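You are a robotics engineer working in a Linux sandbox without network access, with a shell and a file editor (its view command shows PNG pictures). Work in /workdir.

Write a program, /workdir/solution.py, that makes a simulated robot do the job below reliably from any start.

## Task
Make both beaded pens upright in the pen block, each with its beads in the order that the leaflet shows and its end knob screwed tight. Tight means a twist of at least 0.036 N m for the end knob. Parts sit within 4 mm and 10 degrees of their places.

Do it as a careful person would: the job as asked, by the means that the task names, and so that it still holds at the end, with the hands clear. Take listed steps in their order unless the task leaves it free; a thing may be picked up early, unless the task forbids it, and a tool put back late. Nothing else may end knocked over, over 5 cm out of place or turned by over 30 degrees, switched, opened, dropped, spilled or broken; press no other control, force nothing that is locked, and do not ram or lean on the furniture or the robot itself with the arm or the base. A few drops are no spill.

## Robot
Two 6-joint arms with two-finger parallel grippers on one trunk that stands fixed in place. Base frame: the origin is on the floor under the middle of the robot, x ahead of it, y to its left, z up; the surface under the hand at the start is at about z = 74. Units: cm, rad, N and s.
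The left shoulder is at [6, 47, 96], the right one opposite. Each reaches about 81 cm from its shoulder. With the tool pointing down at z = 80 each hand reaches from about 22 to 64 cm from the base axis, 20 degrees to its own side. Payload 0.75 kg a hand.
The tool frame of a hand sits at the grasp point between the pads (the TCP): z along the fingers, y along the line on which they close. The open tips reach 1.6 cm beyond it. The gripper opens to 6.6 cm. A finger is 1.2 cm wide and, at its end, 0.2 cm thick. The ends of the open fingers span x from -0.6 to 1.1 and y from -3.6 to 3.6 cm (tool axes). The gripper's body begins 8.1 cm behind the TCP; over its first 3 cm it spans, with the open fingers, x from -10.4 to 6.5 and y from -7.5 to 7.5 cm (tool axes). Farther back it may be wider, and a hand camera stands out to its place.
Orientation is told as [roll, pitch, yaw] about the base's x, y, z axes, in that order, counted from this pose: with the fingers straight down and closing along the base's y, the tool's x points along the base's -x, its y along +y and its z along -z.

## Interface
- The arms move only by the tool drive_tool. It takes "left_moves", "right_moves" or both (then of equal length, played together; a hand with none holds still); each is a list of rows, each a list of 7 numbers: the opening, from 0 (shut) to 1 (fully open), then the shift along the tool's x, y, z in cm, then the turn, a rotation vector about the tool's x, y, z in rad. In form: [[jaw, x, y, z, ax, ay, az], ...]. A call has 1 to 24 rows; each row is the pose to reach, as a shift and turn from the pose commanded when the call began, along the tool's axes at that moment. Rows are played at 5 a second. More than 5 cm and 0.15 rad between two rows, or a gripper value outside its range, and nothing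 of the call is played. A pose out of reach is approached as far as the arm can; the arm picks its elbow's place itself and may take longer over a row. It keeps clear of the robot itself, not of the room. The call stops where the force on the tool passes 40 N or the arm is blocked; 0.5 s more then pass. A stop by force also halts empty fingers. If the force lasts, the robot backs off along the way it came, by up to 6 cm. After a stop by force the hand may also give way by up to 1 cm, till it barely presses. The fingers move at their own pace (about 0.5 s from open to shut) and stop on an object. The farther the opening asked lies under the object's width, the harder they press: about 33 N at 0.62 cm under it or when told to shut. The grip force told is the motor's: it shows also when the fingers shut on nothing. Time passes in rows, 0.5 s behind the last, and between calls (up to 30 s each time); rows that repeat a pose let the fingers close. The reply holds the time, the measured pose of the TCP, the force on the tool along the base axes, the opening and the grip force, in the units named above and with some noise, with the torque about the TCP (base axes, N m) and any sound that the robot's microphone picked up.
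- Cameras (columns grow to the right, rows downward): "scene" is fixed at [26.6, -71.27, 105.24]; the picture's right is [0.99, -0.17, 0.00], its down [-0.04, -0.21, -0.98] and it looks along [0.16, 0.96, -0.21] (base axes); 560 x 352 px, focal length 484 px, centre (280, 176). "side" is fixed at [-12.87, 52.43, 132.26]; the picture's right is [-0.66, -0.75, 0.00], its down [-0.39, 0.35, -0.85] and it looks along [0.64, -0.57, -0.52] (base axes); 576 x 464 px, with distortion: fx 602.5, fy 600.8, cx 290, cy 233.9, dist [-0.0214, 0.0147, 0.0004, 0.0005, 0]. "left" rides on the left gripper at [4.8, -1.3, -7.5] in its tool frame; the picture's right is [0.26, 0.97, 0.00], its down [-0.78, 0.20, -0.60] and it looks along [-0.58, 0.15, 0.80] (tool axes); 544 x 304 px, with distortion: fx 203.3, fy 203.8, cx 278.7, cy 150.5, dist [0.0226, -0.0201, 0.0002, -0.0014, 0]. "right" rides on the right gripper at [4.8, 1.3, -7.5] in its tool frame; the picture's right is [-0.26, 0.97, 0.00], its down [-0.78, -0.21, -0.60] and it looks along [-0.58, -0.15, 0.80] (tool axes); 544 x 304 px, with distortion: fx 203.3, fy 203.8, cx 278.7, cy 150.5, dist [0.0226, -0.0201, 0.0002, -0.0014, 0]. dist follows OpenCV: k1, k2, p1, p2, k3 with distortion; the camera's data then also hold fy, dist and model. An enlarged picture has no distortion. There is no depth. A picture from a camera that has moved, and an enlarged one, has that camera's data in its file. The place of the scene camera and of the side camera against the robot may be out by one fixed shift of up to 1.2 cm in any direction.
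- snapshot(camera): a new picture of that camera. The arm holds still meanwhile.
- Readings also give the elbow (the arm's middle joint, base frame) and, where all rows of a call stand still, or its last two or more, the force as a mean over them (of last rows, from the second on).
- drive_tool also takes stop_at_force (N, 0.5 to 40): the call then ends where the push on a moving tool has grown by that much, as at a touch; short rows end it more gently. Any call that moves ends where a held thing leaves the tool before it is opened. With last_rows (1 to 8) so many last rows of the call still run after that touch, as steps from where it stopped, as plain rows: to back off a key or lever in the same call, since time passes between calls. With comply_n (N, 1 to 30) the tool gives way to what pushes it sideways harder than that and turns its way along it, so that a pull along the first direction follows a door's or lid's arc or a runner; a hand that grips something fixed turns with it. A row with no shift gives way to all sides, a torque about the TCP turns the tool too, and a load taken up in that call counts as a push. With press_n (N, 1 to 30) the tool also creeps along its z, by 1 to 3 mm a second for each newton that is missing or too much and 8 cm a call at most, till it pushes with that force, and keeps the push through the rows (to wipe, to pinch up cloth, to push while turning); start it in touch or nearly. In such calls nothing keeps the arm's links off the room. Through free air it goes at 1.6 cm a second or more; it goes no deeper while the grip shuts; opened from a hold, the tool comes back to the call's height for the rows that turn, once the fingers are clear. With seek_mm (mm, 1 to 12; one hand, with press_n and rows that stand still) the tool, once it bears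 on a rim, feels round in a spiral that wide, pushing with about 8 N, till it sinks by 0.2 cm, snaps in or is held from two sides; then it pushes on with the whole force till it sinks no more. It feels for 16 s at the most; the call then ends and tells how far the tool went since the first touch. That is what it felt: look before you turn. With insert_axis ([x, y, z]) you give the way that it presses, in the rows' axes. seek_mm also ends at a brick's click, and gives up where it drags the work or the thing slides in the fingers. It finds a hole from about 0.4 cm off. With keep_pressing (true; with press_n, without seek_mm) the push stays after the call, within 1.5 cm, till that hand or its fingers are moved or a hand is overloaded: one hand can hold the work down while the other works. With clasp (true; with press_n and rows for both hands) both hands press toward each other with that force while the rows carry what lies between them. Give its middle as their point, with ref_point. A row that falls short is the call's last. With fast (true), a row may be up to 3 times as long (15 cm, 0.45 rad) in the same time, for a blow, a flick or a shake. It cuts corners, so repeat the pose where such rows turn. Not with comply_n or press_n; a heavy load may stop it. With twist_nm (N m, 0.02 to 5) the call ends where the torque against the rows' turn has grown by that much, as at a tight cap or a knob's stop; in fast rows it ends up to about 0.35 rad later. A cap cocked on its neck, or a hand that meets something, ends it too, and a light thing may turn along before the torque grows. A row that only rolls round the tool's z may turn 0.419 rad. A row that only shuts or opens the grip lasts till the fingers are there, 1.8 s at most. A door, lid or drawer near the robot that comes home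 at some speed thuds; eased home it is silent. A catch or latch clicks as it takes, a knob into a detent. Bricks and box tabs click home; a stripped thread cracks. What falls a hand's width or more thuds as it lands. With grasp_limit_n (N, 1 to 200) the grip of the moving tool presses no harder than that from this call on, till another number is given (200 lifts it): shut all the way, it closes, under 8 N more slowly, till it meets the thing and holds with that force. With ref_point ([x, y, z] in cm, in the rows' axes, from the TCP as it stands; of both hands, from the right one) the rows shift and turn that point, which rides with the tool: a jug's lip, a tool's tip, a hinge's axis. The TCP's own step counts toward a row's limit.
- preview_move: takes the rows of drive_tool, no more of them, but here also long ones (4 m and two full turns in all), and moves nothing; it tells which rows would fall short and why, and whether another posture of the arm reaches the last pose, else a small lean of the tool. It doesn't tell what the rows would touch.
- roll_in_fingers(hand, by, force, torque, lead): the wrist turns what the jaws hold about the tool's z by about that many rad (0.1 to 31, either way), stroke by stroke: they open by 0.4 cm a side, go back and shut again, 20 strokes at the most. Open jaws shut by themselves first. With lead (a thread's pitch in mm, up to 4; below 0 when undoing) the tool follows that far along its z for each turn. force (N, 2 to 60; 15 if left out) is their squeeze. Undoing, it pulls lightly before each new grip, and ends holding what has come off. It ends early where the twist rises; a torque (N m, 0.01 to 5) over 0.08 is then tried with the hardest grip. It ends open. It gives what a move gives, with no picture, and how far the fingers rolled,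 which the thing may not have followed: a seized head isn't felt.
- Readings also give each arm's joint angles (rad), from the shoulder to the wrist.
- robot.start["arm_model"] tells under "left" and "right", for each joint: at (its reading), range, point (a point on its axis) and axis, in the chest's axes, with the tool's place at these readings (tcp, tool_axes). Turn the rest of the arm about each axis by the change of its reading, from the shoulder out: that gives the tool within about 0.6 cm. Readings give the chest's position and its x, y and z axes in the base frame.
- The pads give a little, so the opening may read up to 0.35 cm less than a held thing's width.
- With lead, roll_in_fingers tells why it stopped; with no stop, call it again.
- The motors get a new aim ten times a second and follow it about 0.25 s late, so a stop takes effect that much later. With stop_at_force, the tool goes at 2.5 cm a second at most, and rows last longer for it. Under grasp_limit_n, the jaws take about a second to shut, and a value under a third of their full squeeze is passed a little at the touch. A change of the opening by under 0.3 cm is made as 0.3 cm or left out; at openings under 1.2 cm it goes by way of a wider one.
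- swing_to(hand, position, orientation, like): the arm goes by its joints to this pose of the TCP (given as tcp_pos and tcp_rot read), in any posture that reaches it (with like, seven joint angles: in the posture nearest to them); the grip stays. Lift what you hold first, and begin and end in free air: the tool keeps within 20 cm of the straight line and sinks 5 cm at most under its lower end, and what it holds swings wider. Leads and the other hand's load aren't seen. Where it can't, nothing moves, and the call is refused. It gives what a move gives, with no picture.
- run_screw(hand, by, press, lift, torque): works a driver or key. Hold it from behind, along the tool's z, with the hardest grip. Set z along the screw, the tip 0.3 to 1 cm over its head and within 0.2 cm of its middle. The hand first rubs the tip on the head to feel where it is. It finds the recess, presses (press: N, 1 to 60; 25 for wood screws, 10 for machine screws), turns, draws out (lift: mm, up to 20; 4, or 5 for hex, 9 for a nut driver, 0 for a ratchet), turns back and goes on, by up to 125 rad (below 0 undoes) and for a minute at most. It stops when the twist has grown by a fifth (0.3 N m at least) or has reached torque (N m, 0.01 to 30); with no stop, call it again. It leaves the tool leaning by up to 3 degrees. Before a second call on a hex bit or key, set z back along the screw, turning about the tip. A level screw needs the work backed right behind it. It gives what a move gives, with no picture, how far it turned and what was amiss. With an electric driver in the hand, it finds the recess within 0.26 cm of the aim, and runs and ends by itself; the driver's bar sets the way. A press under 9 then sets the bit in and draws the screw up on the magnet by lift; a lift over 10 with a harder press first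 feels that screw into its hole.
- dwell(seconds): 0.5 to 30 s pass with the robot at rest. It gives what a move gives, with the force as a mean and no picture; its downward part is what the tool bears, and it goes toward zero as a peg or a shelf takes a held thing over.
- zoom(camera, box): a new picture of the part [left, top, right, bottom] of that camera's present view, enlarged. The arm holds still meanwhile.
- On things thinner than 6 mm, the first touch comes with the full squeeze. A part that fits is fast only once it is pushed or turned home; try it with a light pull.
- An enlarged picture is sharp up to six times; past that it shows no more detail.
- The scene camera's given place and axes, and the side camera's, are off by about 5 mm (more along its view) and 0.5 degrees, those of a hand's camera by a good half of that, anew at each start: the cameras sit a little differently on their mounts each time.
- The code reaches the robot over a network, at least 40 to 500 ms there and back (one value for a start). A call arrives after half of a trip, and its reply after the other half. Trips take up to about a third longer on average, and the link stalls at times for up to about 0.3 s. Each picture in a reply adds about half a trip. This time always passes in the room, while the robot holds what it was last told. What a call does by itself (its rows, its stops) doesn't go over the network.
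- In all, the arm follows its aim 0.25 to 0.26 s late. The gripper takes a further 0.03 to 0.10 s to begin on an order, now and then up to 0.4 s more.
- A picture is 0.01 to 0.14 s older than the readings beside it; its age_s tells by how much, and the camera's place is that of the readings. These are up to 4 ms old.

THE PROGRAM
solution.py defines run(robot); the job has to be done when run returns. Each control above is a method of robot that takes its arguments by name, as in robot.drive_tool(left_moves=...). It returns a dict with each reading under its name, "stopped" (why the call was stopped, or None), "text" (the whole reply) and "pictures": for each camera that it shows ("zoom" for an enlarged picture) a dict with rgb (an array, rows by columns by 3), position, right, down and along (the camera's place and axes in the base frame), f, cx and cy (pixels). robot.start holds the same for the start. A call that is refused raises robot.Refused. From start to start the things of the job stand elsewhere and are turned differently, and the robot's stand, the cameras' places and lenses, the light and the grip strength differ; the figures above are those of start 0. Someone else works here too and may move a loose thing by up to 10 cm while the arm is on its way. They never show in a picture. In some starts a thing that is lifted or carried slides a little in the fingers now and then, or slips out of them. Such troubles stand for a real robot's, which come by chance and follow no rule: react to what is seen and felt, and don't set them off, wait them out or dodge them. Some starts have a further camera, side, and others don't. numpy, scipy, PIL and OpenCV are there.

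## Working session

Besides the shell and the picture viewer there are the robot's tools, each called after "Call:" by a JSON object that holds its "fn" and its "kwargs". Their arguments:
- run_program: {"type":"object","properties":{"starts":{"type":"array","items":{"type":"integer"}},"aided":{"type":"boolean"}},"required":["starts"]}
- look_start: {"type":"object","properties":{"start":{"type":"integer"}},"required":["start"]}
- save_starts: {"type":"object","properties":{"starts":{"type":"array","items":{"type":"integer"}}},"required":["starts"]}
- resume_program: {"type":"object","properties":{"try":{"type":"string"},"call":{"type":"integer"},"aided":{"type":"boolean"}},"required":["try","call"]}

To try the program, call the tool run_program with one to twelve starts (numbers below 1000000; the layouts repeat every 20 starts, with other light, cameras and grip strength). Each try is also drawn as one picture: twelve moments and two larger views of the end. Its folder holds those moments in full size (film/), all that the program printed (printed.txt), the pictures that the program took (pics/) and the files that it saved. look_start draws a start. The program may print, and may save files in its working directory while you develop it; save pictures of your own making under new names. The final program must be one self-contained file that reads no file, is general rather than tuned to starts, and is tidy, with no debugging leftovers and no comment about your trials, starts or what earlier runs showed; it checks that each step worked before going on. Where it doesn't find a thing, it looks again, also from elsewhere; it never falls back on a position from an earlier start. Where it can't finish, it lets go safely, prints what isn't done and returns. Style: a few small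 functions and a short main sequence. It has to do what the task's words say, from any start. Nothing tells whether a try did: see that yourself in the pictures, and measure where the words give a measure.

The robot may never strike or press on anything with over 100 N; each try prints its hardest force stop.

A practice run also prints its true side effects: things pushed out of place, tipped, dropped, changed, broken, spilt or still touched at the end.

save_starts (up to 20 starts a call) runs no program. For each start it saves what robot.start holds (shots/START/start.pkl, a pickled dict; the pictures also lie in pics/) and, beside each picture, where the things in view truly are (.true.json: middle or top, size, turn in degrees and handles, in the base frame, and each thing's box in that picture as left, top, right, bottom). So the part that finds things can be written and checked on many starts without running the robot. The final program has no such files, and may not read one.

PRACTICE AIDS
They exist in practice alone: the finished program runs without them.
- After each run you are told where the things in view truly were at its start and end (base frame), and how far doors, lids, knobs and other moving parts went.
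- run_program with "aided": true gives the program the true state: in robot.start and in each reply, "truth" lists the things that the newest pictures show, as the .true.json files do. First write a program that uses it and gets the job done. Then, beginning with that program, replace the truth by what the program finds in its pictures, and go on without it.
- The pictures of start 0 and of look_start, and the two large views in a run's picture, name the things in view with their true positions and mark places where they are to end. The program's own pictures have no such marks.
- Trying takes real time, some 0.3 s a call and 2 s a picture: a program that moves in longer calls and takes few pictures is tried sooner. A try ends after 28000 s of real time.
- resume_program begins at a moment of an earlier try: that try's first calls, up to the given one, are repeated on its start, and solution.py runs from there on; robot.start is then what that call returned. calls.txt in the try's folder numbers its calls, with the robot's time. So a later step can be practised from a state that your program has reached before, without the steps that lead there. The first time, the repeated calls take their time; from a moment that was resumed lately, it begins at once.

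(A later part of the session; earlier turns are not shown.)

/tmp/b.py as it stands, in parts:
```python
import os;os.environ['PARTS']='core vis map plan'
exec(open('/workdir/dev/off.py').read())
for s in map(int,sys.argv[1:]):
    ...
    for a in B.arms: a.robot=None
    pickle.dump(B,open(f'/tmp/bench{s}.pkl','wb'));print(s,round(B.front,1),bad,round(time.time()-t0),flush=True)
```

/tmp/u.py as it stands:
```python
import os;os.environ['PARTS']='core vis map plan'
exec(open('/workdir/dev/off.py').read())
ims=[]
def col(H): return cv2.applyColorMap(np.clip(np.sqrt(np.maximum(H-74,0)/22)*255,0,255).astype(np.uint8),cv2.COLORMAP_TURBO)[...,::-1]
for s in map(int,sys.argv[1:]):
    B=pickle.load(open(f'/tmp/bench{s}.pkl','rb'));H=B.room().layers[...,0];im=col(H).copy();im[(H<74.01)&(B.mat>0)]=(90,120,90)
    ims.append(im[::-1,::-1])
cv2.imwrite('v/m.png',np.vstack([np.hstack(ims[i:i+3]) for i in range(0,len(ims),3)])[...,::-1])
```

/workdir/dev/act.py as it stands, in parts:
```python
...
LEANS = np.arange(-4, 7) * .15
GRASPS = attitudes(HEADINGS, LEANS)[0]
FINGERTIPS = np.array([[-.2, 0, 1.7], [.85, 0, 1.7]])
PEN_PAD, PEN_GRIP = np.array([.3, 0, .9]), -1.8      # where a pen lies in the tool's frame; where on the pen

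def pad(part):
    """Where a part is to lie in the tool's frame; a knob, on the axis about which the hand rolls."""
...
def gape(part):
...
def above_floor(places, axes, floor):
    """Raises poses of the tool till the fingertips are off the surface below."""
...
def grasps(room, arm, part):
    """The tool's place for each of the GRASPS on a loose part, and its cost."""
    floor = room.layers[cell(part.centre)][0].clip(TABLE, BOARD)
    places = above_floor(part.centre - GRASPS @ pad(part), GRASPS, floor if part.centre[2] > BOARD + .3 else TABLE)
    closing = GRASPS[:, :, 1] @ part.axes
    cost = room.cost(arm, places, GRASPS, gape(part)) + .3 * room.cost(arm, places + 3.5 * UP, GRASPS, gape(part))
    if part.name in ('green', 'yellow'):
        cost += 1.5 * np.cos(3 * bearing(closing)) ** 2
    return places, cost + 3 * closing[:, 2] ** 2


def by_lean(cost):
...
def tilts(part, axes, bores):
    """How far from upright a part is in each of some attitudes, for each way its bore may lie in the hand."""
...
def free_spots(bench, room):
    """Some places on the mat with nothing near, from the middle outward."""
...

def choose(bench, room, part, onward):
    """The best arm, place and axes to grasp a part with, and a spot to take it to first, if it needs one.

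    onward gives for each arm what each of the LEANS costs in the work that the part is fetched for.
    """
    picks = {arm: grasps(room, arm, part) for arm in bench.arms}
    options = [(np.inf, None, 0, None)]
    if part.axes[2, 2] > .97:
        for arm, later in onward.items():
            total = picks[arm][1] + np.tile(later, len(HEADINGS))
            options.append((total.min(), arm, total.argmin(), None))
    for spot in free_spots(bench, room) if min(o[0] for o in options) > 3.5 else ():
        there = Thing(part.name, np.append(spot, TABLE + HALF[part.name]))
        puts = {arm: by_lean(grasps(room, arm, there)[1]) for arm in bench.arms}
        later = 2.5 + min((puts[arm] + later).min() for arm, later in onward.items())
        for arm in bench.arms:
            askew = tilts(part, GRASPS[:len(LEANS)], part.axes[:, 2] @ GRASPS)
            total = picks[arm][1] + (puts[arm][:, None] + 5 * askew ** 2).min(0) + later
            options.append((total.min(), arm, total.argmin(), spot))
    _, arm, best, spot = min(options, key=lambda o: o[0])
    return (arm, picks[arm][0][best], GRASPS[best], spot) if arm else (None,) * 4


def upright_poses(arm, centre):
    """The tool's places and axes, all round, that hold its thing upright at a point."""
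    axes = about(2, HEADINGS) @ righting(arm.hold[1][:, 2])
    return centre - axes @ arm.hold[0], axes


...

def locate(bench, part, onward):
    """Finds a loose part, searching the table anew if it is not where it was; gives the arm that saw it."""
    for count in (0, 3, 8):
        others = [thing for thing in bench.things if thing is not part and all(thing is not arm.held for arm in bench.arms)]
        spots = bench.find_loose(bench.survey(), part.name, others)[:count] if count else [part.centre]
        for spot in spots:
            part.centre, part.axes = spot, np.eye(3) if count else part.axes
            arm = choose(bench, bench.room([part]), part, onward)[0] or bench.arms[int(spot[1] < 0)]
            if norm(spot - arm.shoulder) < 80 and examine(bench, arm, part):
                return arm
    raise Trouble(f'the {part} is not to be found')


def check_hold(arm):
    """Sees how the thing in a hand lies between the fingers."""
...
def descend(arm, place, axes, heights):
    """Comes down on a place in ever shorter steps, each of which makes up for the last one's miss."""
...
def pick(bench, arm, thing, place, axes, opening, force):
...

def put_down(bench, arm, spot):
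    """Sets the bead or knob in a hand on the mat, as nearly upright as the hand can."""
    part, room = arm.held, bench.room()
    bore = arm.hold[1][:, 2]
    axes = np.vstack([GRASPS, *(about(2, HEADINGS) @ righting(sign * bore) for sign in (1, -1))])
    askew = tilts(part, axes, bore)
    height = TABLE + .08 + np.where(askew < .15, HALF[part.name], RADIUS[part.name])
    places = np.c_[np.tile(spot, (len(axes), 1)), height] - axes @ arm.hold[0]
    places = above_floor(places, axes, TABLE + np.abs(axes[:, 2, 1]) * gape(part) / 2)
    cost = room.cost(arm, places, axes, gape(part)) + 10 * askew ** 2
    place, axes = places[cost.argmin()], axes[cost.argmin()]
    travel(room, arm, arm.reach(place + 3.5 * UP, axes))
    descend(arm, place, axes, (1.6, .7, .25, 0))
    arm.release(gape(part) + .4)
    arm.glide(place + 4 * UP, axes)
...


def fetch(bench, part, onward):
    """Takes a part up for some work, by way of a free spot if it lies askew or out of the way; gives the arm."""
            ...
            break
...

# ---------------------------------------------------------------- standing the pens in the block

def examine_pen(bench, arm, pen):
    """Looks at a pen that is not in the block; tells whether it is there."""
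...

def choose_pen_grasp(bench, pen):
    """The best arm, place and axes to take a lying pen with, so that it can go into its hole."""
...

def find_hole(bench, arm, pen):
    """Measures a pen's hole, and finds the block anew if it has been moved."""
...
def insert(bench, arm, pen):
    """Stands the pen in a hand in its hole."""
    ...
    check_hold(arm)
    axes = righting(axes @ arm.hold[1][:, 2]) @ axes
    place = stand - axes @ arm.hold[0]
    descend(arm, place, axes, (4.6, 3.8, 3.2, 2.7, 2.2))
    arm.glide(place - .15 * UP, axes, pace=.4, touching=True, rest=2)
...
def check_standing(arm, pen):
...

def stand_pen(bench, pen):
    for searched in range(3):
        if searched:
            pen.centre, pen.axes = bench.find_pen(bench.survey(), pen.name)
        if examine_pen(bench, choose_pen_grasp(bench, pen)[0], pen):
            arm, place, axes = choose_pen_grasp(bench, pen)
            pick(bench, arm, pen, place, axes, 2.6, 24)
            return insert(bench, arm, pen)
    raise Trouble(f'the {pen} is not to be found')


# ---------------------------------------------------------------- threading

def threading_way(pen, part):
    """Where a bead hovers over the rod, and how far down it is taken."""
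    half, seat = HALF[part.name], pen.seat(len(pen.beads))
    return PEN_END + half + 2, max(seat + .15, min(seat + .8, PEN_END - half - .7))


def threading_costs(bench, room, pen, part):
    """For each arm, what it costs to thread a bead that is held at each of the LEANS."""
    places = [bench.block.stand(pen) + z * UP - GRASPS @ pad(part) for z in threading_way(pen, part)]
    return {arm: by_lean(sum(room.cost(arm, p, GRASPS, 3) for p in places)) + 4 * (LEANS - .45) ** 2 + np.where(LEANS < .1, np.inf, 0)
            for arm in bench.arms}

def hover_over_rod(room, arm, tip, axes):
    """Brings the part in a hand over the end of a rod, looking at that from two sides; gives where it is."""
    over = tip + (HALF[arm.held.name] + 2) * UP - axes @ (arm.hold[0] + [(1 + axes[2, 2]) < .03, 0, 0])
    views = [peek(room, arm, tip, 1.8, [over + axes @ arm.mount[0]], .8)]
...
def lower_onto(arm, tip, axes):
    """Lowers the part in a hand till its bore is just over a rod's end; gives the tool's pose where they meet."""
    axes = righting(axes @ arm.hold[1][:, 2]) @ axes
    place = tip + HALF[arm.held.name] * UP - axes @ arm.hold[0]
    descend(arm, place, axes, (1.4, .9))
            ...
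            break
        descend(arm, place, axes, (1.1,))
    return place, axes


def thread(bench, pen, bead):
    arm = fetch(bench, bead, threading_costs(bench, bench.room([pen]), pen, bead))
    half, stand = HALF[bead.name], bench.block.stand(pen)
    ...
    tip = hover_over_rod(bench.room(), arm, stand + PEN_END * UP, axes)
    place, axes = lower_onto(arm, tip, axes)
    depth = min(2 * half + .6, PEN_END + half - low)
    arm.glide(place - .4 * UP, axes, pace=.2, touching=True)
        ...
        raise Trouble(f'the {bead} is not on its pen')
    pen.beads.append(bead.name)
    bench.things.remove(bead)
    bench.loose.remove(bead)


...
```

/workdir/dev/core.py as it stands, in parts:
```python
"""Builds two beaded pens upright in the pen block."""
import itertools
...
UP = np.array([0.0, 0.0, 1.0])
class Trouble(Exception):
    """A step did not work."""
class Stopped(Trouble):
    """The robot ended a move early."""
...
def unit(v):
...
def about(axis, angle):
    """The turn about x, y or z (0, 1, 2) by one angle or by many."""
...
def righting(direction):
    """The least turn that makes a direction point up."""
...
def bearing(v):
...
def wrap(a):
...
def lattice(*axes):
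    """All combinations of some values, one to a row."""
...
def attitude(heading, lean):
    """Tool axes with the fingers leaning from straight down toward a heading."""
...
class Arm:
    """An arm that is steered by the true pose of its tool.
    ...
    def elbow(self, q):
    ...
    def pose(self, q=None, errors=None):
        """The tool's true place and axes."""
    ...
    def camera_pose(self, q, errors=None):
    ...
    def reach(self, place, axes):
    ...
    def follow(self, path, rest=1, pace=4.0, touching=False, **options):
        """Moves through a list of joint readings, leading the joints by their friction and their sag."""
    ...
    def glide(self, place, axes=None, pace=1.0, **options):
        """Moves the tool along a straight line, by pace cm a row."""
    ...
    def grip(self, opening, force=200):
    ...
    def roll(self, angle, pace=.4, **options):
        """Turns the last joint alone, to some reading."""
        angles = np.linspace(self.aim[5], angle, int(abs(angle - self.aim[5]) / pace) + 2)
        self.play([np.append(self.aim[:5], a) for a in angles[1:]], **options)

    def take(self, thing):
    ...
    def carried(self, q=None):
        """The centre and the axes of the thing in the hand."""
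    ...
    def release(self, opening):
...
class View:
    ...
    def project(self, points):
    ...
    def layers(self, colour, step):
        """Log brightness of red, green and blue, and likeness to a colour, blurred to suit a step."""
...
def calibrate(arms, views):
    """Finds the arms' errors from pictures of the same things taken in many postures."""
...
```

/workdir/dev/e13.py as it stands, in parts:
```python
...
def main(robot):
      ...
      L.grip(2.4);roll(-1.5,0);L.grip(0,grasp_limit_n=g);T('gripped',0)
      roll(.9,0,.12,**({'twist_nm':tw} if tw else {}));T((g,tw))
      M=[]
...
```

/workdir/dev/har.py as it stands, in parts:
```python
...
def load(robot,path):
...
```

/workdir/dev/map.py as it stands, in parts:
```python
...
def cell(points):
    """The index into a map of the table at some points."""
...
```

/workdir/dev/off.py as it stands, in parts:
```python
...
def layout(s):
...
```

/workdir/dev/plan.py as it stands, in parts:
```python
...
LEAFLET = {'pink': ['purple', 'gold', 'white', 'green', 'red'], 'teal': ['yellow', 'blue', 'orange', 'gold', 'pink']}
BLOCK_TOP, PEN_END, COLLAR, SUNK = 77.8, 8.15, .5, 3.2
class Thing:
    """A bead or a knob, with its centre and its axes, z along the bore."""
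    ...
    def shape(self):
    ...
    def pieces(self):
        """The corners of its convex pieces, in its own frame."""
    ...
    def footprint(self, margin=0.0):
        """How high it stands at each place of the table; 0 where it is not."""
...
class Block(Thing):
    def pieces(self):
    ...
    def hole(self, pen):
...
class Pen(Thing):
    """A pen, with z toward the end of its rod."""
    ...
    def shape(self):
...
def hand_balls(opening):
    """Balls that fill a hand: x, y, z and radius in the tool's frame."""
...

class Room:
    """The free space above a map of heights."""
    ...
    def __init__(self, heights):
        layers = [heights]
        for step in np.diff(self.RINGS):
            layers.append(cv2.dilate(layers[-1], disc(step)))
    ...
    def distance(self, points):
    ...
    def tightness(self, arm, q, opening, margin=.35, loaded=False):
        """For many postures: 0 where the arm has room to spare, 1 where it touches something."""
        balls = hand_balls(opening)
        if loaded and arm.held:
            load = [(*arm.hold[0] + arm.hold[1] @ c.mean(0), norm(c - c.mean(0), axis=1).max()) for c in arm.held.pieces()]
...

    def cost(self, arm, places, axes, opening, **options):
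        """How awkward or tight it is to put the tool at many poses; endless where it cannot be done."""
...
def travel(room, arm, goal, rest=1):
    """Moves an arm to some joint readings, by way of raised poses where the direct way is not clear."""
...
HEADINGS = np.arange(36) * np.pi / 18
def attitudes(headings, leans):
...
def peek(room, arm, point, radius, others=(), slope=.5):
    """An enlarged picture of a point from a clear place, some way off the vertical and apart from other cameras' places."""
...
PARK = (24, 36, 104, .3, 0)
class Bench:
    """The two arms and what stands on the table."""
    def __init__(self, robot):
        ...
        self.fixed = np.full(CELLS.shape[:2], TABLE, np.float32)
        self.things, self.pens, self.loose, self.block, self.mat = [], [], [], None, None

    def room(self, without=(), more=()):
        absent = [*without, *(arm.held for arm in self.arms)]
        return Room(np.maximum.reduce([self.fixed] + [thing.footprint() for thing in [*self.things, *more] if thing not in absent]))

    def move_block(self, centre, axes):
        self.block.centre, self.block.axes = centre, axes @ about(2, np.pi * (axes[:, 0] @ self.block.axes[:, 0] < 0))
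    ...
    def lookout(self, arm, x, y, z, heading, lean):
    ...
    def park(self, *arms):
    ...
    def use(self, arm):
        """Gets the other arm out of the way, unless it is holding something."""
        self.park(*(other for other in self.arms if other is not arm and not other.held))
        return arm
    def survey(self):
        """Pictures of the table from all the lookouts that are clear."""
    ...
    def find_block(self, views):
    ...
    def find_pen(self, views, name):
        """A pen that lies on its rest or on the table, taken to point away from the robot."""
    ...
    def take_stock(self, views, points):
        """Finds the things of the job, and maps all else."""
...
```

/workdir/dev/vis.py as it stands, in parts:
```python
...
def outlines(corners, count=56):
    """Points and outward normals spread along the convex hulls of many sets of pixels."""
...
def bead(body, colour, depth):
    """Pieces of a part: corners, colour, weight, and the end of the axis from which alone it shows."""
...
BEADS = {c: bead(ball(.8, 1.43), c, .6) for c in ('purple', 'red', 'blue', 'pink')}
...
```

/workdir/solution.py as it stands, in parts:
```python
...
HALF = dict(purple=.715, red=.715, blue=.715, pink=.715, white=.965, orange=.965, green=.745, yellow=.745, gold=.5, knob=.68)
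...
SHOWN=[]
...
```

```bash
cd /workdir; python - <<'EOF'
p=open('dev/plan.py').read()
p=p.replace("        layers = [heights]\n","        layers = [heights - np.float32(.2)]\n")
p=p.replace('''        self.things, self.pens, self.loose, self.block, self.mat = [], [], [], None, None
''','''        self.things, self.pens, self.loose, self.block, self.mat = [], [], [], None, None
        self.holder = None      # the arm that holds a pen still for the other
''')
p=p.replace('''        return Room(np.maximum.reduce([self.fixed] + [thing.footprint() for thing in [*self.things, *more] if thing not in absent]))
''','''        maps = [self.fixed] + [thing.footprint() for thing in [*self.things, *more] if thing not in absent]
        if self.holder:
            maps.append(np.zeros_like(self.fixed))
            points, radii = arm_balls(self.holder, self.holder.q[None], self.holder.width, True)
            for point, radius in sorted(zip(points[0], radii), key=lambda b: b[0][2] + b[1]):
                cv2.circle(maps[-1], [int(i) for i in cell(point)[::-1]], int(radius / CELL), point[2] + radius, -1)
        return Room(np.maximum.reduce(maps))
''')
p=p.replace('''        """Gets the other arm out of the way, unless it is holding something."""
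        self.park(*(other for other in self.arms if other is not arm and not other.held))''','''        """Gets the other arm out of the way, unless it holds a pen for this one."""
        self.park(*(other for other in self.arms if other not in (arm, self.holder)))''')
a=p.index("        balls = hand_balls(opening)\n");b=p.index("    def cost(self, arm")
p=p[:a]+'''        points, radii = arm_balls(arm, q, opening, loaded)
        wanted = margin + np.clip(.15 * (norm(points[0] - arm.pose(q[0])[0], axis=1) - 1.5), 0, 1.6)
        return (1 - (self.distance(points) - radii) / wanted).max(1).clip(0)

'''+p[b:]
p=p.replace('''class Room:''','''def arm_balls(arm, q, opening, loaded):
    """The centres of balls that fill a hand, its load and its forearm in many postures, and their radii."""
    balls = hand_balls(opening)
    if loaded and arm.held:
        balls = np.vstack([balls, [(*arm.hold[0] + arm.hold[1] @ c.mean(0), .85 * norm(c - c.mean(0), axis=1).max()) for c in arm.held.pieces()]])
    place, axes = arm.pose(q)
    wrist = place - arm.links[2] * axes[..., 2]
    forearm = wrist[:, None] + np.linspace(.2, 1, 5)[:, None] * (arm.elbow(q) - wrist)[:, None]
    return np.hstack([place[:, None] + balls[:, :3] @ axes.transpose(0, 2, 1), forearm]), np.append(balls[:, 3], [4.5] * 5)


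class Room:''')
p=p.replace('''    def move_block(self''','''    def finished_pens(self):
        return [Pen(pen.name, self.block.stand(pen), beads=LEAFLET[pen.name]) for pen in self.pens]

    def move_block(self''')
open('dev/plan.py','w').write(p)

c=open('dev/core.py').read()
c=c.replace('''        self.play([np.append(self.aim[:5], a) for a in angles[1:]], **options)
''','''        rest = self.aim[:5]
        try:
            self.play([np.append(rest, a) for a in angles[1:]], **options)
        except Stopped:
            if 'twist' not in self.reply['stopped'] and 'torque' not in self.reply['stopped']:
                raise
            self.aim[:5] = rest
            return True
        return False
''').replace('"""Turns the last joint alone, to some reading."""','"""Turns the last joint alone to some reading; tells whether a rising twist ended that early."""')
open('dev/core.py','w').write(c)

s=open('dev/act.py').read()
s=s.replace('''    floor = room.layers[cell(part.centre)][0].clip(TABLE, BOARD)
    places = above_floor(part.centre - GRASPS @ pad(part), GRASPS, floor if part.centre[2] > BOARD + .3 else TABLE)
''','''    floor = part.centre[2] - (HALF if part.axes[2, 2] > .97 else RADIUS)[part.name]
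    places = above_floor(part.centre - GRASPS @ pad(part), GRASPS, min(floor, BOARD + .1))
''')
a=s.index("def choose(bench");b=s.index("def upright_poses")
s=s[:a]+'''def choose(bench, part, onward, aside):
    """The best arm, place and axes to grasp a part with, and a spot to take it to first, if it needs one.

    onward tells for each arm what each of the LEANS costs in the work that the part is fetched for.
    """
    room, room_later = bench.room([part]), bench.room([part], bench.finished_pens())
    picks = {arm: grasps(room, arm, part) for arm in bench.arms}
    options = [(1e9, None, 0, None)]
    for arm, work in onward.items() if part.axes[2, 2] > .97 and not aside else ():
        total = picks[arm][1] + np.tile(work, len(HEADINGS))
        options.append((total.min(), arm, total.argmin(), None))
    askew = tilts(part, GRASPS[:len(LEANS)], part.axes[:, 2] @ GRASPS)
    for spot in free_spots(bench, room_later) if min(o[0] for o in options) > 3.5 else ():
        there = Thing(part.name, np.append(spot, TABLE + HALF[part.name]))
        puts = {arm: by_lean(grasps(room_later, arm, there)[1]) for arm in bench.arms}
        later = 2.5 + min((puts[arm] + work).min() for arm, work in onward.items())
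        for arm in bench.arms:
            total = picks[arm][1] + (puts[arm][:, None] + 5 * askew ** 2).min(0) + later
            options.append((total.min(), arm, total.argmin(), spot))
    _, arm, best, spot = min(options, key=lambda o: o[0])
    return (arm, picks[arm][0][best], GRASPS[best], spot) if arm else (None,) * 4


'''+s[b:]
s=s.replace("def locate(bench, part, onward):","def locate(bench, part, plan):").replace("choose(bench, bench.room([part]), part, onward)[0] or","plan()[0] or")
a=s.index("def fetch(bench");b=s.index("# ---------------------------------------------------------------- standing the pens")
s=s[:a]+'''def fetch(bench, part, onward, aside=False):
    """Takes a part up for some work, by way of a free spot if it lies askew or out of the way; gives the arm.

    With aside, it is only taken to such a spot.
    """
    plan = lambda: choose(bench, part, onward, aside)
    for _ in range(6):
        looked = locate(bench, part, plan)
        arm, place, axes, spot = plan()
        if arm is None:
            break
        if arm is looked:
            pick(bench, arm, part, place, axes, gape(part), 15)
            if spot is not None:
                put_down(bench, arm, spot)
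            if spot is None or aside:
                return arm
    raise Trouble(f'there is no way to take the {part} upright')


def bring_forward(bench, part):
    """Moves a part that the standing pens would hide to a free spot."""
    now, later = (min(grasps(room, arm, part)[1].min() for arm in bench.arms)
                  for room in (bench.room([part]), bench.room([part], bench.finished_pens())))
    if later > now + 1.5:
        fetch(bench, part, {arm: 4 * (LEANS - .3) ** 2 for arm in bench.arms}, aside=True)


'''+s[b:]
a=s.index("def choose_pen_grasp");b=s.index("def find_hole")
s=s[:a]+'''def pen_grasps(room, arm, centre, heading):
    """The tool's places and axes on a lying pen for each of the PEN_LEANS, and their costs."""
    axes = attitude(heading, PEN_LEANS)
    places = above_floor(centre + PEN_GRIP * about(2, heading)[:, 0] - axes @ PEN_PAD, axes, centre[2] - .56 - .8 * (centre[2] > TABLE + 1.5))
    return places, axes, room.cost(arm, places, axes, 2.4) + room.cost(arm, places + 3.5 * UP, axes, 2.4)


def choose_for_pen(bench, pen):
    """The best arm, place and axes to take a lying pen with, and where and how to lay it for the other arm, if need be."""
    room, upright = bench.room([pen]), attitudes(HEADINGS, np.pi / 2 + PEN_LEANS)[0]
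    picks = {arm: pen_grasps(room, arm, pen.centre, bearing(pen.axes[:, 2])) for arm in bench.arms}
    inserts = {arm: by_lean(sum(room.cost(arm, bench.block.stand(pen) + (PEN_GRIP + lift) * UP - upright @ PEN_PAD, upright, 2.4)
                                for lift in (0, 5))) for arm in bench.arms}
    options = [(picks[arm][2] + inserts[arm], arm, None) for arm in bench.arms]
    for *spot, heading in lattice(np.arange(30, 52, 3), np.arange(-12, 20, 3), HEADINGS[::2]) if min(o[0].min() for o in options) > 12 else ():
        centre = np.append(spot, TABLE + .56)
        shaft = centre + 2.5 * UP + np.outer(np.linspace(-9, 9, 13), about(2, heading)[:, 0])
        if room.distance(shaft).min() > 2.9 and shaft[:, 0].min() > bench.front + 1:
            there = {arm: pen_grasps(room, arm, centre, heading)[2] for arm in bench.arms}
            later = 5 + min((there[arm] + inserts[arm]).min() for arm in bench.arms)
            options += [(picks[arm][2] + there[arm] + later, arm, (centre, heading)) for arm in bench.arms]
    total, arm, relay = min(options, key=lambda o: o[0].min())
    if not np.isfinite(total.min()):
        raise Trouble(f'no arm can take the {pen} to its hole')
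    return arm, picks[arm][0][total.argmin()], picks[arm][1][total.argmin()], relay


def lay_down(bench, arm, centre, heading):
    """Lays the pen in a hand on the table."""
    check_hold(arm)
    lying = about(2, heading) @ about(1, np.pi / 2)
    axes = attitude(heading, -np.arcsin(abs(arm.hold[1][2, 2])))
    place = above_floor((centre + .1 * UP - axes @ arm.hold[0])[None], axes[None], TABLE)[0]
    travel(bench.room(), arm, arm.reach(place + 4 * UP, axes))
    descend(arm, place, axes, (1.6, .7, .25, 0))
    pen = arm.held
    arm.release(2.4)
    arm.glide(place + 4 * UP, axes)
    pen.centre, pen.axes = centre, lying


'''+s[b:]
s=s.replace("PEN_PAD, PEN_GRIP =","PEN_LEANS = np.arange(-.55, -.1, .07)\nPEN_PAD, PEN_GRIP =")
a=s.index("def stand_pen");b=s.index("# ---------------------------------------------------------------- threading")
s=s[:a]+'''def stand_pen(bench, pen):
    for _ in range(5):
        looked = choose_for_pen(bench, pen)[0]
        if not examine_pen(bench, looked, pen):
            pen.centre, pen.axes = bench.find_pen(bench.survey(), pen.name)
            continue
        arm, place, axes, relay = choose_for_pen(bench, pen)
        pick(bench, arm, pen, place, axes, 2.6, 24)
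        if not relay:
            return insert(bench, arm, pen)
        lay_down(bench, arm, *relay)
    raise Trouble(f'the {pen} is not to be found')


def level_with_block(bench):
    """Takes the height of the block's top as the measure for both arms' heights."""
    pen = bench.pens[0]
    rise = BLOCK_TOP - find_hole(bench, bench.arms[int(bench.block.hole(pen)[1] < 0)], pen)[2]
    bench.block.centre[2] = BLOCK_TOP
    for arm in bench.arms:
        arm.errors[10] += rise


'''+s[b:]
s=s.replace("axes @ (arm.hold[0] + [(1 + axes[2, 2]) < .03, 0, 0])","axes @ (arm.hold[0] + [max(1 - 3 * np.arccos(-axes[2, 2] * .9999), 0), 0, 0])")
s=s.replace('''    axes = righting(axes @ arm.hold[1][:, 2]) @ axes
    place = tip + HALF''','''    place = tip + HALF''').replace("gives the tool's pose where they meet","gives the tool's place where they meet").replace('''        descend(arm, place, axes, (1.1,))
    return place, axes''','''        descend(arm, place, axes, (1.1,))
    return place''').replace("    place, axes = lower_onto(arm, tip, axes)\n","    axes = righting(axes @ arm.hold[1][:, 2]) @ axes\n    place = lower_onto(arm, tip, axes)\n")
s=s.replace("def thread(bench, pen, bead):\n","def thread(bench, pen):\n    bead = bench.next_part(pen)\n")
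s=s.replace("    pen.beads.append(bead.name)\n    bench.things.remove(bead)\n    bench.loose.remove(bead)\n","    pen.beads.append(bead.name)\n    bench.used_up(bead)\n")
s+='''

# ---------------------------------------------------------------- the knobs

def choose_for_closing(bench, pen):
    """The arm that holds a pen, its axes for that, the arm that turns the knob, and where the pen is held meanwhile.

    The turning hand must point straight down; a pen that it cannot reach so is lifted nearer.
    """
    room, stand = bench.room([pen]), bench.block.stand(pen)
    axes, down = attitudes(HEADINGS, [1.15, 1.25, 1.35])[0], attitude(HEADINGS[::3], 0)
    options = []
    for holder, turner in itertools.permutations(bench.arms):
        def holding(centre):
            aside = wrap(bearing(axes[:, :, 2]) - bearing(centre - holder.shoulder))
            return room.cost(holder, centre + PEN_GRIP * UP - axes @ PEN_PAD, axes, 3) + .3 * aside ** 2

        def turning(centre):
            return sum(np.sort(room.cost(turner, np.tile(centre + z * UP, (len(down), 1)), down, 2.4))[-3] for z in (9.6, 13))

        options.append((holding(stand) + turning(stand), holder, turner, None))
        lifting = holding(stand) + holding(stand + 5 * UP) + 6
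        for work in lattice(np.arange(32, 50, 4), np.arange(-12, 13, 4), [stand[2] + 1.5, stand[2] + 5.5]):
            if room.distance(work + np.outer([-6, -3, 0], UP)).min() > 3.4:
                there = holding(work).reshape(len(HEADINGS), -1).min(0)
                options.append((lifting + np.tile(there, len(HEADINGS)) + turning(work) + .03 * norm(work - stand), holder, turner, work))
    total, holder, turner, work = min(options, key=lambda o: o[0].min())
    if not np.isfinite(total.min()):
        raise Trouble(f'no arm can hold the {pen}')
    return holder, axes[total.argmin()], turner, work


def hold_pen(bench, arm, pen, axes, work):
    """Grips a standing pen by its barrel, and carries it upright to where it is to be closed."""
    views, room = [], bench.room([pen])
    for _ in range(2):
        views.append(peek(bench.room(), bench.use(arm), pen.point(-2.5), 3.5, [v.place for v in views], 1.15))
    pen.centre, pen.axes, score = fit(views, pen.shape(), pen.centre, np.eye(3), [.4, .4, .1], [.04, .04, 0])
    if score < .4:
        bench.move_block(*bench.find_block(bench.survey()))
        raise Trouble(f'the {pen} is not where it was')
    place = pen.point(PEN_GRIP) - axes @ PEN_PAD
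    arm.opening = 3.2
    travel(bench.room(), arm, arm.reach(place - 4.5 * axes[:, 2] + UP, axes))
    for back in (2, .8, .3, 0):
        arm.glide(place - back * axes[:, 2] + back / 4.5 * UP, axes)
    arm.grip(0, 28)
    if not .7 < arm.width < 1.4:
        raise Trouble(f'the fingers did not close on the {pen}')
    arm.take(pen)
    arm.hold[0][1] = 0
    if work is not None:
        arm.glide(place + 5 * UP, axes, pace=.5, touching=True)
        pen.standing = False
        check_hold(arm)
        radial = attitude(bearing(work - arm.shoulder), 1.25)[:, 2]
        places, axes = upright_poses(arm, work)
        best = (room.cost(arm, places, axes, 1.2) + .6 * norm(axes[:, :, 2] - radial, axis=1) ** 2).argmin()
        travel(room, arm, arm.reach(places[best], axes[best]), rest=3)
    check_hold(arm)
    bench.holder = arm


def screw(turner, holder, axes):
    """Turns the knob in a hand down its thread, stroke by stroke, till the twist rises twice in a row."""
    turned = seated = 0
    while turned < 60:
        before = turner.q[5]
        seated = seated + 1 if turner.roll(STROKE, .12 if seated else .4, twist_nm=.05) else 0
        turned += turner.q[5] - before
        if seated == 2:
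            turner.grip(0, 22)
            turner.roll(turner.aim[5] + .2, .05)
            return turned
        turner.opening = 2.3
        turner.play([turner.aim] * 2)
        turner.roll(0 if seated else -STROKE)
        centre, rod = holder.carried()
        place = centre + (8.6 - min(turned / 100, .3) + 1.4) * rod[:, 2]
        for _ in range(3):
            if norm(turner.pose()[0] - place) > .12:
                turner.follow([turner.reach(place, axes @ about(2, turner.q[5] - turner.reach(place, axes)[5]))], pace=1)
        turner.grip(0, 14)
        if not .9 < turner.width < 1.4:
            raise Trouble('the knob is no longer on the rod')
    raise Trouble('the knob does not get tight')


def close(bench, pen):
    knob = bench.next_part(pen)
    holder, axes, turner, work = choose_for_closing(bench, pen)
    fetch(bench, knob, {turner: np.where(LEANS == 0, 0, np.inf)})
    hold_pen(bench, holder, pen, axes, work)
    centre, rod = holder.carried()
    q = turner.reach(centre + 12 * UP, attitude(bearing(centre - turner.shoulder), 0))
    axes = turner.pose(np.append(q[:5], .2 - STROKE))[1]
    tip = hover_over_rod(bench.room(), turner, centre + PEN_END * rod[:, 2], axes)
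    along = unit(tip - centre - PEN_GRIP * rod[:, 2])
    place, tool = holder.pose()
    holder.hold = tool.T @ (tip - PEN_END * along - place), tool.T @ righting(along).T
    axes = righting(along).T @ axes
    turner.glide(lower_onto(turner, tip, axes) - .4 * UP, axes, pace=.15, touching=True)
    screw(turner, holder, axes)
    turner.release(3)
    turner.glide(turner.pose()[0] + 4 * UP, axes=turner.pose()[1])
    pen.closed = True
    bench.used_up(knob)
    bench.park(turner)
    let_go(bench, holder)


def let_go(bench, arm):
    """Leaves the pen in a hand standing in its hole."""
    pen, bench.holder = arm.held, None
    if not pen.standing:
        return insert(bench, arm, pen)
    arm.release(3.2)
    place, axes = arm.pose()
    arm.glide(place - 5 * axes[:, 2] + UP, axes, rest=2)
    check_standing(arm, pen)


# ---------------------------------------------------------------- the job

def recover(bench):
    """After trouble: gets the hands clear, and puts down what they still hold."""
    for arm in sorted(bench.arms, key=lambda a: a is bench.holder):
        if arm.held and (arm.width < .6 or arm.opening > 0):
            arm.held = None
        if isinstance(arm.held, Pen):
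            let_go(bench, arm)
            continue
        if not arm.held:
            arm.grip(3.4)
        place, axes = arm.pose()
        on_rod = any(pen.standing and norm((place - pen.centre)[:2]) < 4 for pen in bench.pens)
        if place[2] < 95 or bench.holder:
            arm.glide(place + (max(95 - place[2], 3) if on_rod else 3) * UP, axes, touching=True)
        if arm.held:
            put_down(bench, arm, free_spots(bench, bench.room())[0])
        bench.park(arm)


def attempt(step, bench, *things):
    for tries_left in (3, 2, 1, 0):
        try:
            return step(bench, *things)
        except Trouble as trouble:
            print(trouble)
            recover(bench)
            if not tries_left:
                raise


def build(bench):
    views = bench.survey()
    bench.take_stock(views, calibrate(bench.arms, views))
    attempt(level_with_block, bench)
    for part in bench.loose:
        attempt(bring_forward, bench, part)
    for pen in sorted(bench.pens, key=lambda p: -norm(bench.block.hole(p) - bench.arms[int(p.centre[1] < 0)].shoulder)):
        attempt(stand_pen, bench, pen)
    for pen in bench.pens * 5:
        attempt(thread, bench, pen)
    for pen in bench.pens:
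        attempt(close, bench, pen)
    bench.park(*bench.arms)


def run(robot):
    bench = Bench(robot)
    try:
        build(bench)
    except (Trouble, robot.Refused) as trouble:
        print('Not done:', trouble)
'''
s=s.replace("PEN_LEANS = np","STROKE = 2.7        # the last joint rolls between plus and minus this to turn a knob\nPEN_LEANS = np")
open('dev/act.py','w').write(s)
p=open('dev/plan.py').read()
p=p.replace('''    def finished_pens(self):''','''    def next_part(self, pen):
        name = (LEAFLET[pen.name] + ['knob'])[len(pen.beads)]
        return next(part for part in self.loose if part.name == name)

    def used_up(self, part):
        self.things.remove(part)
        self.loose.remove(part)

    def finished_pens(self):''')
open('dev/plan.py','w').write(p)
EOF
cat > /tmp/dry.py <<'EOF'
# kinematic dry run with stubbed vision: checks the planner's logic
import os;os.environ['PARTS']='core vis map plan act'
exec(open('/workdir/dev/off.py').read())
import traceback
class V0: pass
def play(self,aims,**o):
    aims=list(aims);N[0]+=1+len(aims)//25;N[2]+=len(aims);self.aim=aims[-1].copy();self.q=self.aim.copy()
    if 'twist_nm' in o:
        TW[0]+=1
        if TW[0]%9 in(8,0): self.reply=dict(self.reply,stopped='twist');raise Stopped('twist')
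    self.reply={self.name+'_width':self.opening or 1.1,'stopped':None}
def look(self,point=None,radius=None):
    N[0]+=1;N[1]+=1;v=V0();v.q=self.q;v.place=self.camera_pose(self.q)[0];return v
Arm.play,Arm.look,Arm.PLAY=play,look,np.zeros(6)
fit=lambda views,part,c,R,*a:(c,R,1.)
def fit_loose(views,name,c):
    p=min(B.loose,key=lambda p:norm(p.centre-c));return c,TRUE.pop(id(p),np.eye(3))
scores=lambda views,*a:np.ones(len(views))
def wrapf(n,f):
    g=globals()[n]
    def h(*a,**k):
        r=g(*a,**k);row.append(f(a,r));return r
    globals()[n]=h
wrapf('put_down',lambda a,r:f'put({a[1].name[0]})');wrapf('lay_down',lambda a,r:f'LAY');wrapf('pick',lambda a,r:a[1].name[0]+':'+a[2].name[:3])
wrapf('choose_for_closing',lambda a,r:f'[hold {r[0].name[0]} {"" if r[3] is None else r[3].round()}]')
for s in map(int,sys.argv[1:]):
    B=pickle.load(open(f'/tmp/bench{s}.pkl','rb'));B.holder=None;V,T,L=layout(s);t0=time.time();row=[];N=[0,0,0];TW=[0];TRUE={}
    off=(B.block.centre-[t for t in T if t['name']=='pen block'][0]['centre'])*[1,1,0]
    for p in B.loose:
        t=min(T,key=lambda t:norm((p.centre-off-t['centre'])[:2]));p.centre=np.append(p.centre[:2],t['centre'][2]);TRUE[id(p)]=about(2,np.radians(t['yaw']+90))@about(1,np.radians(min(t['tilt'],180-t['tilt'])))
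    for a in B.arms: a.q=B.lookout(a,*PARK);a.aim=a.q.copy()
    B.survey=lambda:[];B.take_stock=lambda *a:0;calibrate=lambda *a:0
    def attempt(step,*a): step(*a)
    try: build(B)
    except Exception as e: row.append('FAIL '+str(e)+' @'+' '.join(f.name for f in traceback.extract_tb(e.__traceback__)[2:]))
    print(s,' '.join(row),N,round(time.time()-t0),flush=True)
EOF
dev/py /tmp/dry.py 0 1 2 3 4 5 6 7 8 9 > /tmp/d0.txt 2>&1 & dev/py /tmp/dry.py 10 11 12 13 14 15 16 17 18 19 > /tmp/d1.txt 2>&1; wait; cat /tmp/d0.txt /tmp/d1.txt; cp /tmp/dry.py /tmp/b.py dev/
```

```text
0 l:tea l:pin l:pur r:yel r:gol r:blu l:whi l:ora r:gre put(r) l:gre r:gol r:red put(r) l:red l:pin [hold l [36. -8. 84.]] l:kno put(l) r:kno [hold r [40.  8. 84.]] l:kno [603, 120, 3269] 13
1 l:tea l:pin r:pur put(r) l:pur r:yel r:gol r:blu r:whi put(r) l:whi r:ora r:gre r:gol r:red r:pin [hold l [36. -8. 84.]] r:kno [hold r [36.  4. 84.]] l:kno [583, 118, 3243] 11
2 l:tea l:pin r:pur put(r) l:pur r:yel r:gol r:blu r:whi r:ora r:gre put(r) l:gre r:gol l:red r:pin [hold l [36. -8. 84.]] r:kno [hold r [36.  8. 84.]] l:kno put(l) l:kno [601, 120, 3322] 13
3 l:tea l:pin l:pur r:yel put(r) l:yel r:gol put(r) l:gol l:blu l:whi r:ora put(r) l:ora l:gre l:gol l:red l:pin [hold l [32. -4. 84.]] l:kno put(l) r:kno [hold l [32. -4. 84.]] l:kno put(l) r:kno [642, 124, 3535] 16
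4 l:tea l:pin r:pur put(r) l:pur r:yel r:gol l:blu l:whi r:ora put(r) l:ora r:gre r:gol r:red r:pin [hold l [36. -8. 84.]] r:kno [hold l [36. -8. 84.]] l:kno put(l) r:kno [600, 120, 3266] 13
5 l:tea l:pin r:pur r:yel r:gol r:blu r:whi r:ora r:gre r:gol r:red r:pin [hold l ] r:kno put(r) r:kno [hold l ] r:kno [529, 106, 2802] 11
6 l:tea LAY r:tea l:pin r:pur r:yel r:gol r:blu r:whi r:ora r:gre r:gol r:red put(r) r:red r:pin [hold r [36.  8. 84.]] l:kno [hold r [36.  8. 84.]] l:kno put(l) l:kno [598, 121, 3199] 13
7 l:pin put(l) l:tea l:pin r:pur r:yel put(r) r:yel r:gol l:blu l:whi r:ora r:gre put(r) l:gre r:gol r:red l:pin [hold l [36. -8. 88.]] l:kno put(l) r:kno [hold r [36.  8. 84.]] l:kno [621, 122, 3335] 14
8 r:tea l:pin r:pur r:yel r:gol r:blu r:whi r:ora r:gre r:gol r:red r:pin [hold l ] l:kno put(l) r:kno [hold l ] r:kno [532, 106, 2917] 11
9 l:tea l:pin r:pur r:yel r:gol r:blu r:whi r:ora r:gre r:gol r:red r:pin [hold r [36.  8. 84.]] l:kno put(l) l:kno [hold r [40.  8. 84.]] l:kno [560, 116, 3040] 10
10 l:tea l:pin l:pur r:yel r:gol l:blu l:whi r:ora l:gre r:gol r:red r:pin [hold l [40. -8. 84.]] r:kno put(r) r:kno [hold l [40. -8. 84.]] l:kno put(l) r:kno [602, 122, 3413] 14
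11 l:pin l:tea l:pur r:yel put(r) r:yel r:gol r:blu r:whi r:ora r:gre r:gol l:red l:pin [hold l [36. -8. 84.]] l:kno put(l) r:kno [hold r [36.  8. 84.]] l:kno [578, 118, 3127] 11
12 r:yel put(r) l:tea l:pin r:pur r:yel r:gol r:blu r:whi r:ora r:gre r:gol r:red r:pin [hold l [36. -8. 84.]] r:kno [hold r [36.  8. 84.]] l:kno [566, 120, 3111] 12
13 l:tea l:pin r:pur r:yel r:gol r:blu r:whi r:ora r:gre r:gol r:red put(r) l:red r:pin [hold r ] l:kno [hold l [36. -8. 84.]] l:kno put(l) r:kno [567, 113, 3101] 11
14 l:pin l:tea r:pur r:yel r:gol r:blu r:whi put(r) r:whi l:ora r:gre r:gol r:red r:pin [hold r [36.  8. 84.]] l:kno [hold r ] l:kno put(l) l:kno [565, 113, 3029] 10
15 l:pin r:tea l:pur r:yel r:gol r:blu r:whi r:ora r:gre r:gol r:red r:pin [hold l [40. -8. 84.]] r:kno [hold r [36.  8. 84.]] l:kno [544, 114, 3034] 9
16 l:tea l:pin l:pur l:yel r:gol r:blu FAIL there is no way to take the white bead upright @attempt thread fetch [179, 46, 931] 5
17 l:whi put(l) l:pin l:tea l:pur l:yel r:gol r:blu l:whi r:ora r:gre r:gol r:red r:pin [hold r ] l:kno [hold r ] l:kno put(l) l:kno [545, 108, 2875] 11
18 l:tea l:pin l:pur r:yel r:gol r:blu l:whi r:ora l:gre r:gol l:red r:pin [hold l [36. -8. 84.]] r:kno [hold l [40. -8. 84.]] l:kno put(l) r:kno [566, 116, 3137] 11
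19 l:pin l:tea r:pur r:yel r:gol r:blu r:whi r:ora r:gre r:gol r:red r:pin [hold l [36. -8. 84.]] r:kno [hold r [36.  8. 84.]] l:kno [542, 114, 3028] 10
```

```bash
cd /workdir; cat > dev/log.py <<'EOF'

# ======== development harness (not part of the final program)
import pickle, time, traceback
np.set_printoptions(precision=2,suppress=True,linewidth=200)
class Rec:
    def __init__(s,r,n=0): s.r,s.n,s.start,s.Refused,s.t=r,n,r.start,r.Refused,0
    def __getattr__(s,k):
        f=getattr(s.r,k)
        def g(**kw):
            s.n+=1;r=f(**kw);s.t=r.get('time',s.t)
            for key in r:
                if ('sound' in key or 'heard' in key) and r[key]: P('SOUND',r[key])
            if r.get('stopped'): P('STOP',r['stopped'])
            if 'truth' in r and 'pictures' in r and r['pictures']: TRUTH[:]=r['truth']
            return r
        return g
TRUTH=[];ROBOT=[None];OUT=open('log.txt','w');SHOWN=[];KEEP=[]
def P(*a): print(f'{ROBOT[0].n:4d}',*a,file=OUT,flush=True)
class Pk(pickle.Pickler):
    def persistent_id(s,o):
        if isinstance(o,Rec): return 'robot'
        if isinstance(o,type) and globals().get(o.__name__) is o and o.__module__==__name__: return 'class '+o.__name__
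def save(name,state):
    with open(f'ck_{name}.pkl','wb') as f: Pk(f,2).dump((ROBOT[0].n,state))
def load(robot,path):
    class U(pickle.Unpickler):
        def persistent_load(s,k): return robot if k=='robot' else globals()[k[6:]]
    robot.n,state=U(open(path,'rb')).load();return state
def dump(v): return dict(arm=v.arm.name,q=v.q,jpg=cv2.imencode('.jpg',v.rgb,[1,97])[1],matrix=v.matrix,dist=v.dist,place=v.place,axes=v.axes,f=v.f,width=v.width)
def draw(v,part,c,R):
    im=v.rgb.copy()
    for corners,colour,w,face in part:
        if face and face*R[:,2]@unit(v.place-c)<.15: continue
        for x in outlines(v.project(c+corners@R.T).astype(np.float32)[None])[0][0]: cv2.circle(im,tuple(np.clip(x*16,-1e6,1e6).astype(int).tolist()),20,(0,0,255),-1,cv2.LINE_AA,4)
    return im
LAST=[];RECENT=[]
def hook(name,after=None,before=None):
    owner=Arm if hasattr(Arm,name) else Bench if hasattr(Bench,name) else None
    f=getattr(owner,name) if owner else globals()[name]
    def g(*a,**k):
        if before: before(*a,**k)
        r=None
        try:
            r=f(*a,**k);return r
        finally:
            if after: after(r,*a,**k)
    setattr(owner,name,g) if owner else globals().__setitem__(name,g)
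def note_fit(r,views,part,c,R,*a):
    if r: LAST.append((views,part,r,c,R))
def shown(label,pose=None,part=None):
    if not LAST: return ''
    views=LAST[-1][0];views,p,(c,R,s),c0,R0=max([l for l in LAST if l[0] is views or l[0][0] is views[0] and len(l[0])==len(views)],key=lambda l:l[2][2]);LAST.clear()
    if pose is not None: c,R=pose[:2]
    p=part or p;S=scores(views,p,c,R);k=len(SHOWN);KEEP.append((k,label,[dump(v) for v in views],c0,R0,c,R))
    for v,x in zip(views,S):
        im=cv2.resize(draw(v,p,c,R),(326,182),interpolation=cv2.INTER_AREA);cv2.putText(im,f'{len(SHOWN)} {label} {x:.2f}',(3,14),0,.45,(255,0,0),1,cv2.LINE_AA);SHOWN.append(im)
    return f'#{k} {label} {c} moved {c-c0} tilt {np.degrees(np.arccos(np.clip(R[2,2],-1,1))):.0f} sc {S}'
def flush():
    pickle.dump(KEEP,open('keep.pkl','wb'))
    for k in range(0,len(SHOWN),30):
        T=SHOWN[k:k+30]
        while len(T)%5: T.append(T[0]*0)
        cv2.imwrite(f'sheet{k//30}.jpg',np.vstack([np.hstack(T[i:i+5]) for i in range(0,len(T),5)])[...,::-1])
def info(a):
    r=a.reply;n=a.name;p,R=a.pose();return f"{n[0]} {p} lean {np.arccos(np.clip(-R[2,2],-1,1)):.2f} w {a.width} F {np.array(r[n+'_ft_force'])}"
def loose(r,views,name,c):
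    s=shown(name,r,BEADS[name]);P(' ',s,'body',scores(views,BEADS[name][:1],*r))
HOLD=[None]
def held(r,arm):
    P(' ',shown('held').split(' [')[0],'hold',arm.hold[0],'was',HOLD[0][0],'turned %.1f'%np.degrees(np.arccos(min(1,arm.hold[1][:,2]@HOLD[0][1][:,2]))),'sc',SHOWNSC(),'w',arm.width)
def SHOWNSC():
    k,l,V,c0,R0,c,R=KEEP[-1];return LASTSC[0]
LASTSC=[0]
hook('fit',lambda r,*a:(note_fit(r,*a),r and LASTSC.__setitem__(0,round(max(l[2][2] for l in LAST[-2:]),2))))
hook('fit_loose',loose);hook('check_hold',held,lambda arm:(HOLD.__setitem__(0,arm.hold),LAST and P(' ',shown('fit'))))
for _n in ('examine_pen','find_hole','check_standing','hover_over_rod','check_through'): hook(_n,lambda r,*a,_n=_n:P(' ',shown(_n)))
hook('grip',lambda r,a,o,*f:o==0 and P('  grip',info(a)))
hook('release',None,lambda a,o:P('  release',a.held,a.carried()[0],info(a)))
hook('lower_onto',lambda r,a,tip,axes:P('  lowered',(a.carried()[0]-tip)*10,'mm'))
hook('pick',lambda r,b,a,t,place,*x:P('  picked',t,a.hold and a.hold[0]))
hook('roll',lambda r,a,*x,**k:'twist_nm' in k and P('  roll',r,'q5 %.2f'%a.q[5],a.pose()[0],BENCH[0].holder and BENCH[0].holder.carried()[0],'w',a.width))
hook('choose_for_closing',lambda r,*a:r and P('  holder',r[0].name,r[3]))
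hook('survey',lambda r,*a:P('survey',r and len(r)))
hook('recover',None,lambda *a:P('RECOVER',traceback.format_exc().strip().split('\n')[-1]))
BENCH=[None];STEP=[0];SKIP=[0];UNTIL=[999]
_attempt=attempt
def attempt(step,bench,*things):
    STEP[0]+=1
    if STEP[0]>UNTIL[0]: raise Trouble('until')
    if STEP[0]<SKIP[0]: return
    if step is not bring_forward:
        P(f'== {STEP[0]} t={ROBOT[0].t:.0f}',step.__name__,*things);save(str(STEP[0]),bench)
    try: return _attempt(step,bench,*things)
    finally:
        if LAST: P(' ',shown('end'))
_run=run;_Bench=Bench;RESUME=None
def run(robot):
    robot=ROBOT[0]=Rec(robot)
    global Bench,calibrate
    def make(r):
        BENCH[0]=_Bench(r) if not RESUME else bench
        return BENCH[0]
    if RESUME:
        bench=load(robot,RESUME);SKIP[0]=int(RESUME.split('_')[-1][:-4]);STEP[0]=12-len(bench.loose)
        first=[1];sv=bench.survey;bench.survey=lambda:(bench.__dict__.pop('survey'),[])[1];bench.take_stock=lambda *a:bench.__dict__.pop('take_stock');calibrate=lambda *a:0
        for a in bench.arms: a.robot=robot
        _Bench.__name__='Bench'
    try:
        _init=_Bench.__init__
        def init(self,r):
            if RESUME:
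                self.__dict__=bench.__dict__
            else: _init(self,r)
            BENCH[0]=self
        _Bench.__init__=init
        _run(robot)
    except Exception:
        P(traceback.format_exc());print(traceback.format_exc()[-600:])
    finally:
        P('END t=%.0f'%robot.t);flush()
EOF
cat > dev/mk.sh <<'EOF'
#!/bin/bash
# dev/mk.sh ["python lines appended"]: builds solution.py with the harness
cd /workdir/dev; cat core.py vis.py map.py plan.py act.py log.py > ../solution.py; echo -e "$1" >> ../solution.py
EOF
dev/py /tmp/u.py 16 7 12; dev/py -c "
exec(open('/workdir/dev/off.py').read())
for t in layout(16)[1]:
    if t['name'] in('pen block','large bead'): print(t['name'],t['centre'],t['yaw'])"
```

```text
pen block [47.7, 3.2, 75.9] -96.0
large bead [54.8, 0.1, 75.0] 120.0
large bead [48.9, -21.6, 75.0] 27.0Traceback (most recent call last):
  File "/tmp/u.py", line 6, in <module>
    B=pickle.load(open(f'/tmp/bench{s}.pkl','rb'));H=B.room().layers[...,0];im=col(H).copy();im[(H<74.01)&(B.mat>0)]=(90,120,90)
                                                     ~~~~~~^^
  File "plan", line 200, in room
AttributeError: 'Bench' object has no attribute 'holder'
```

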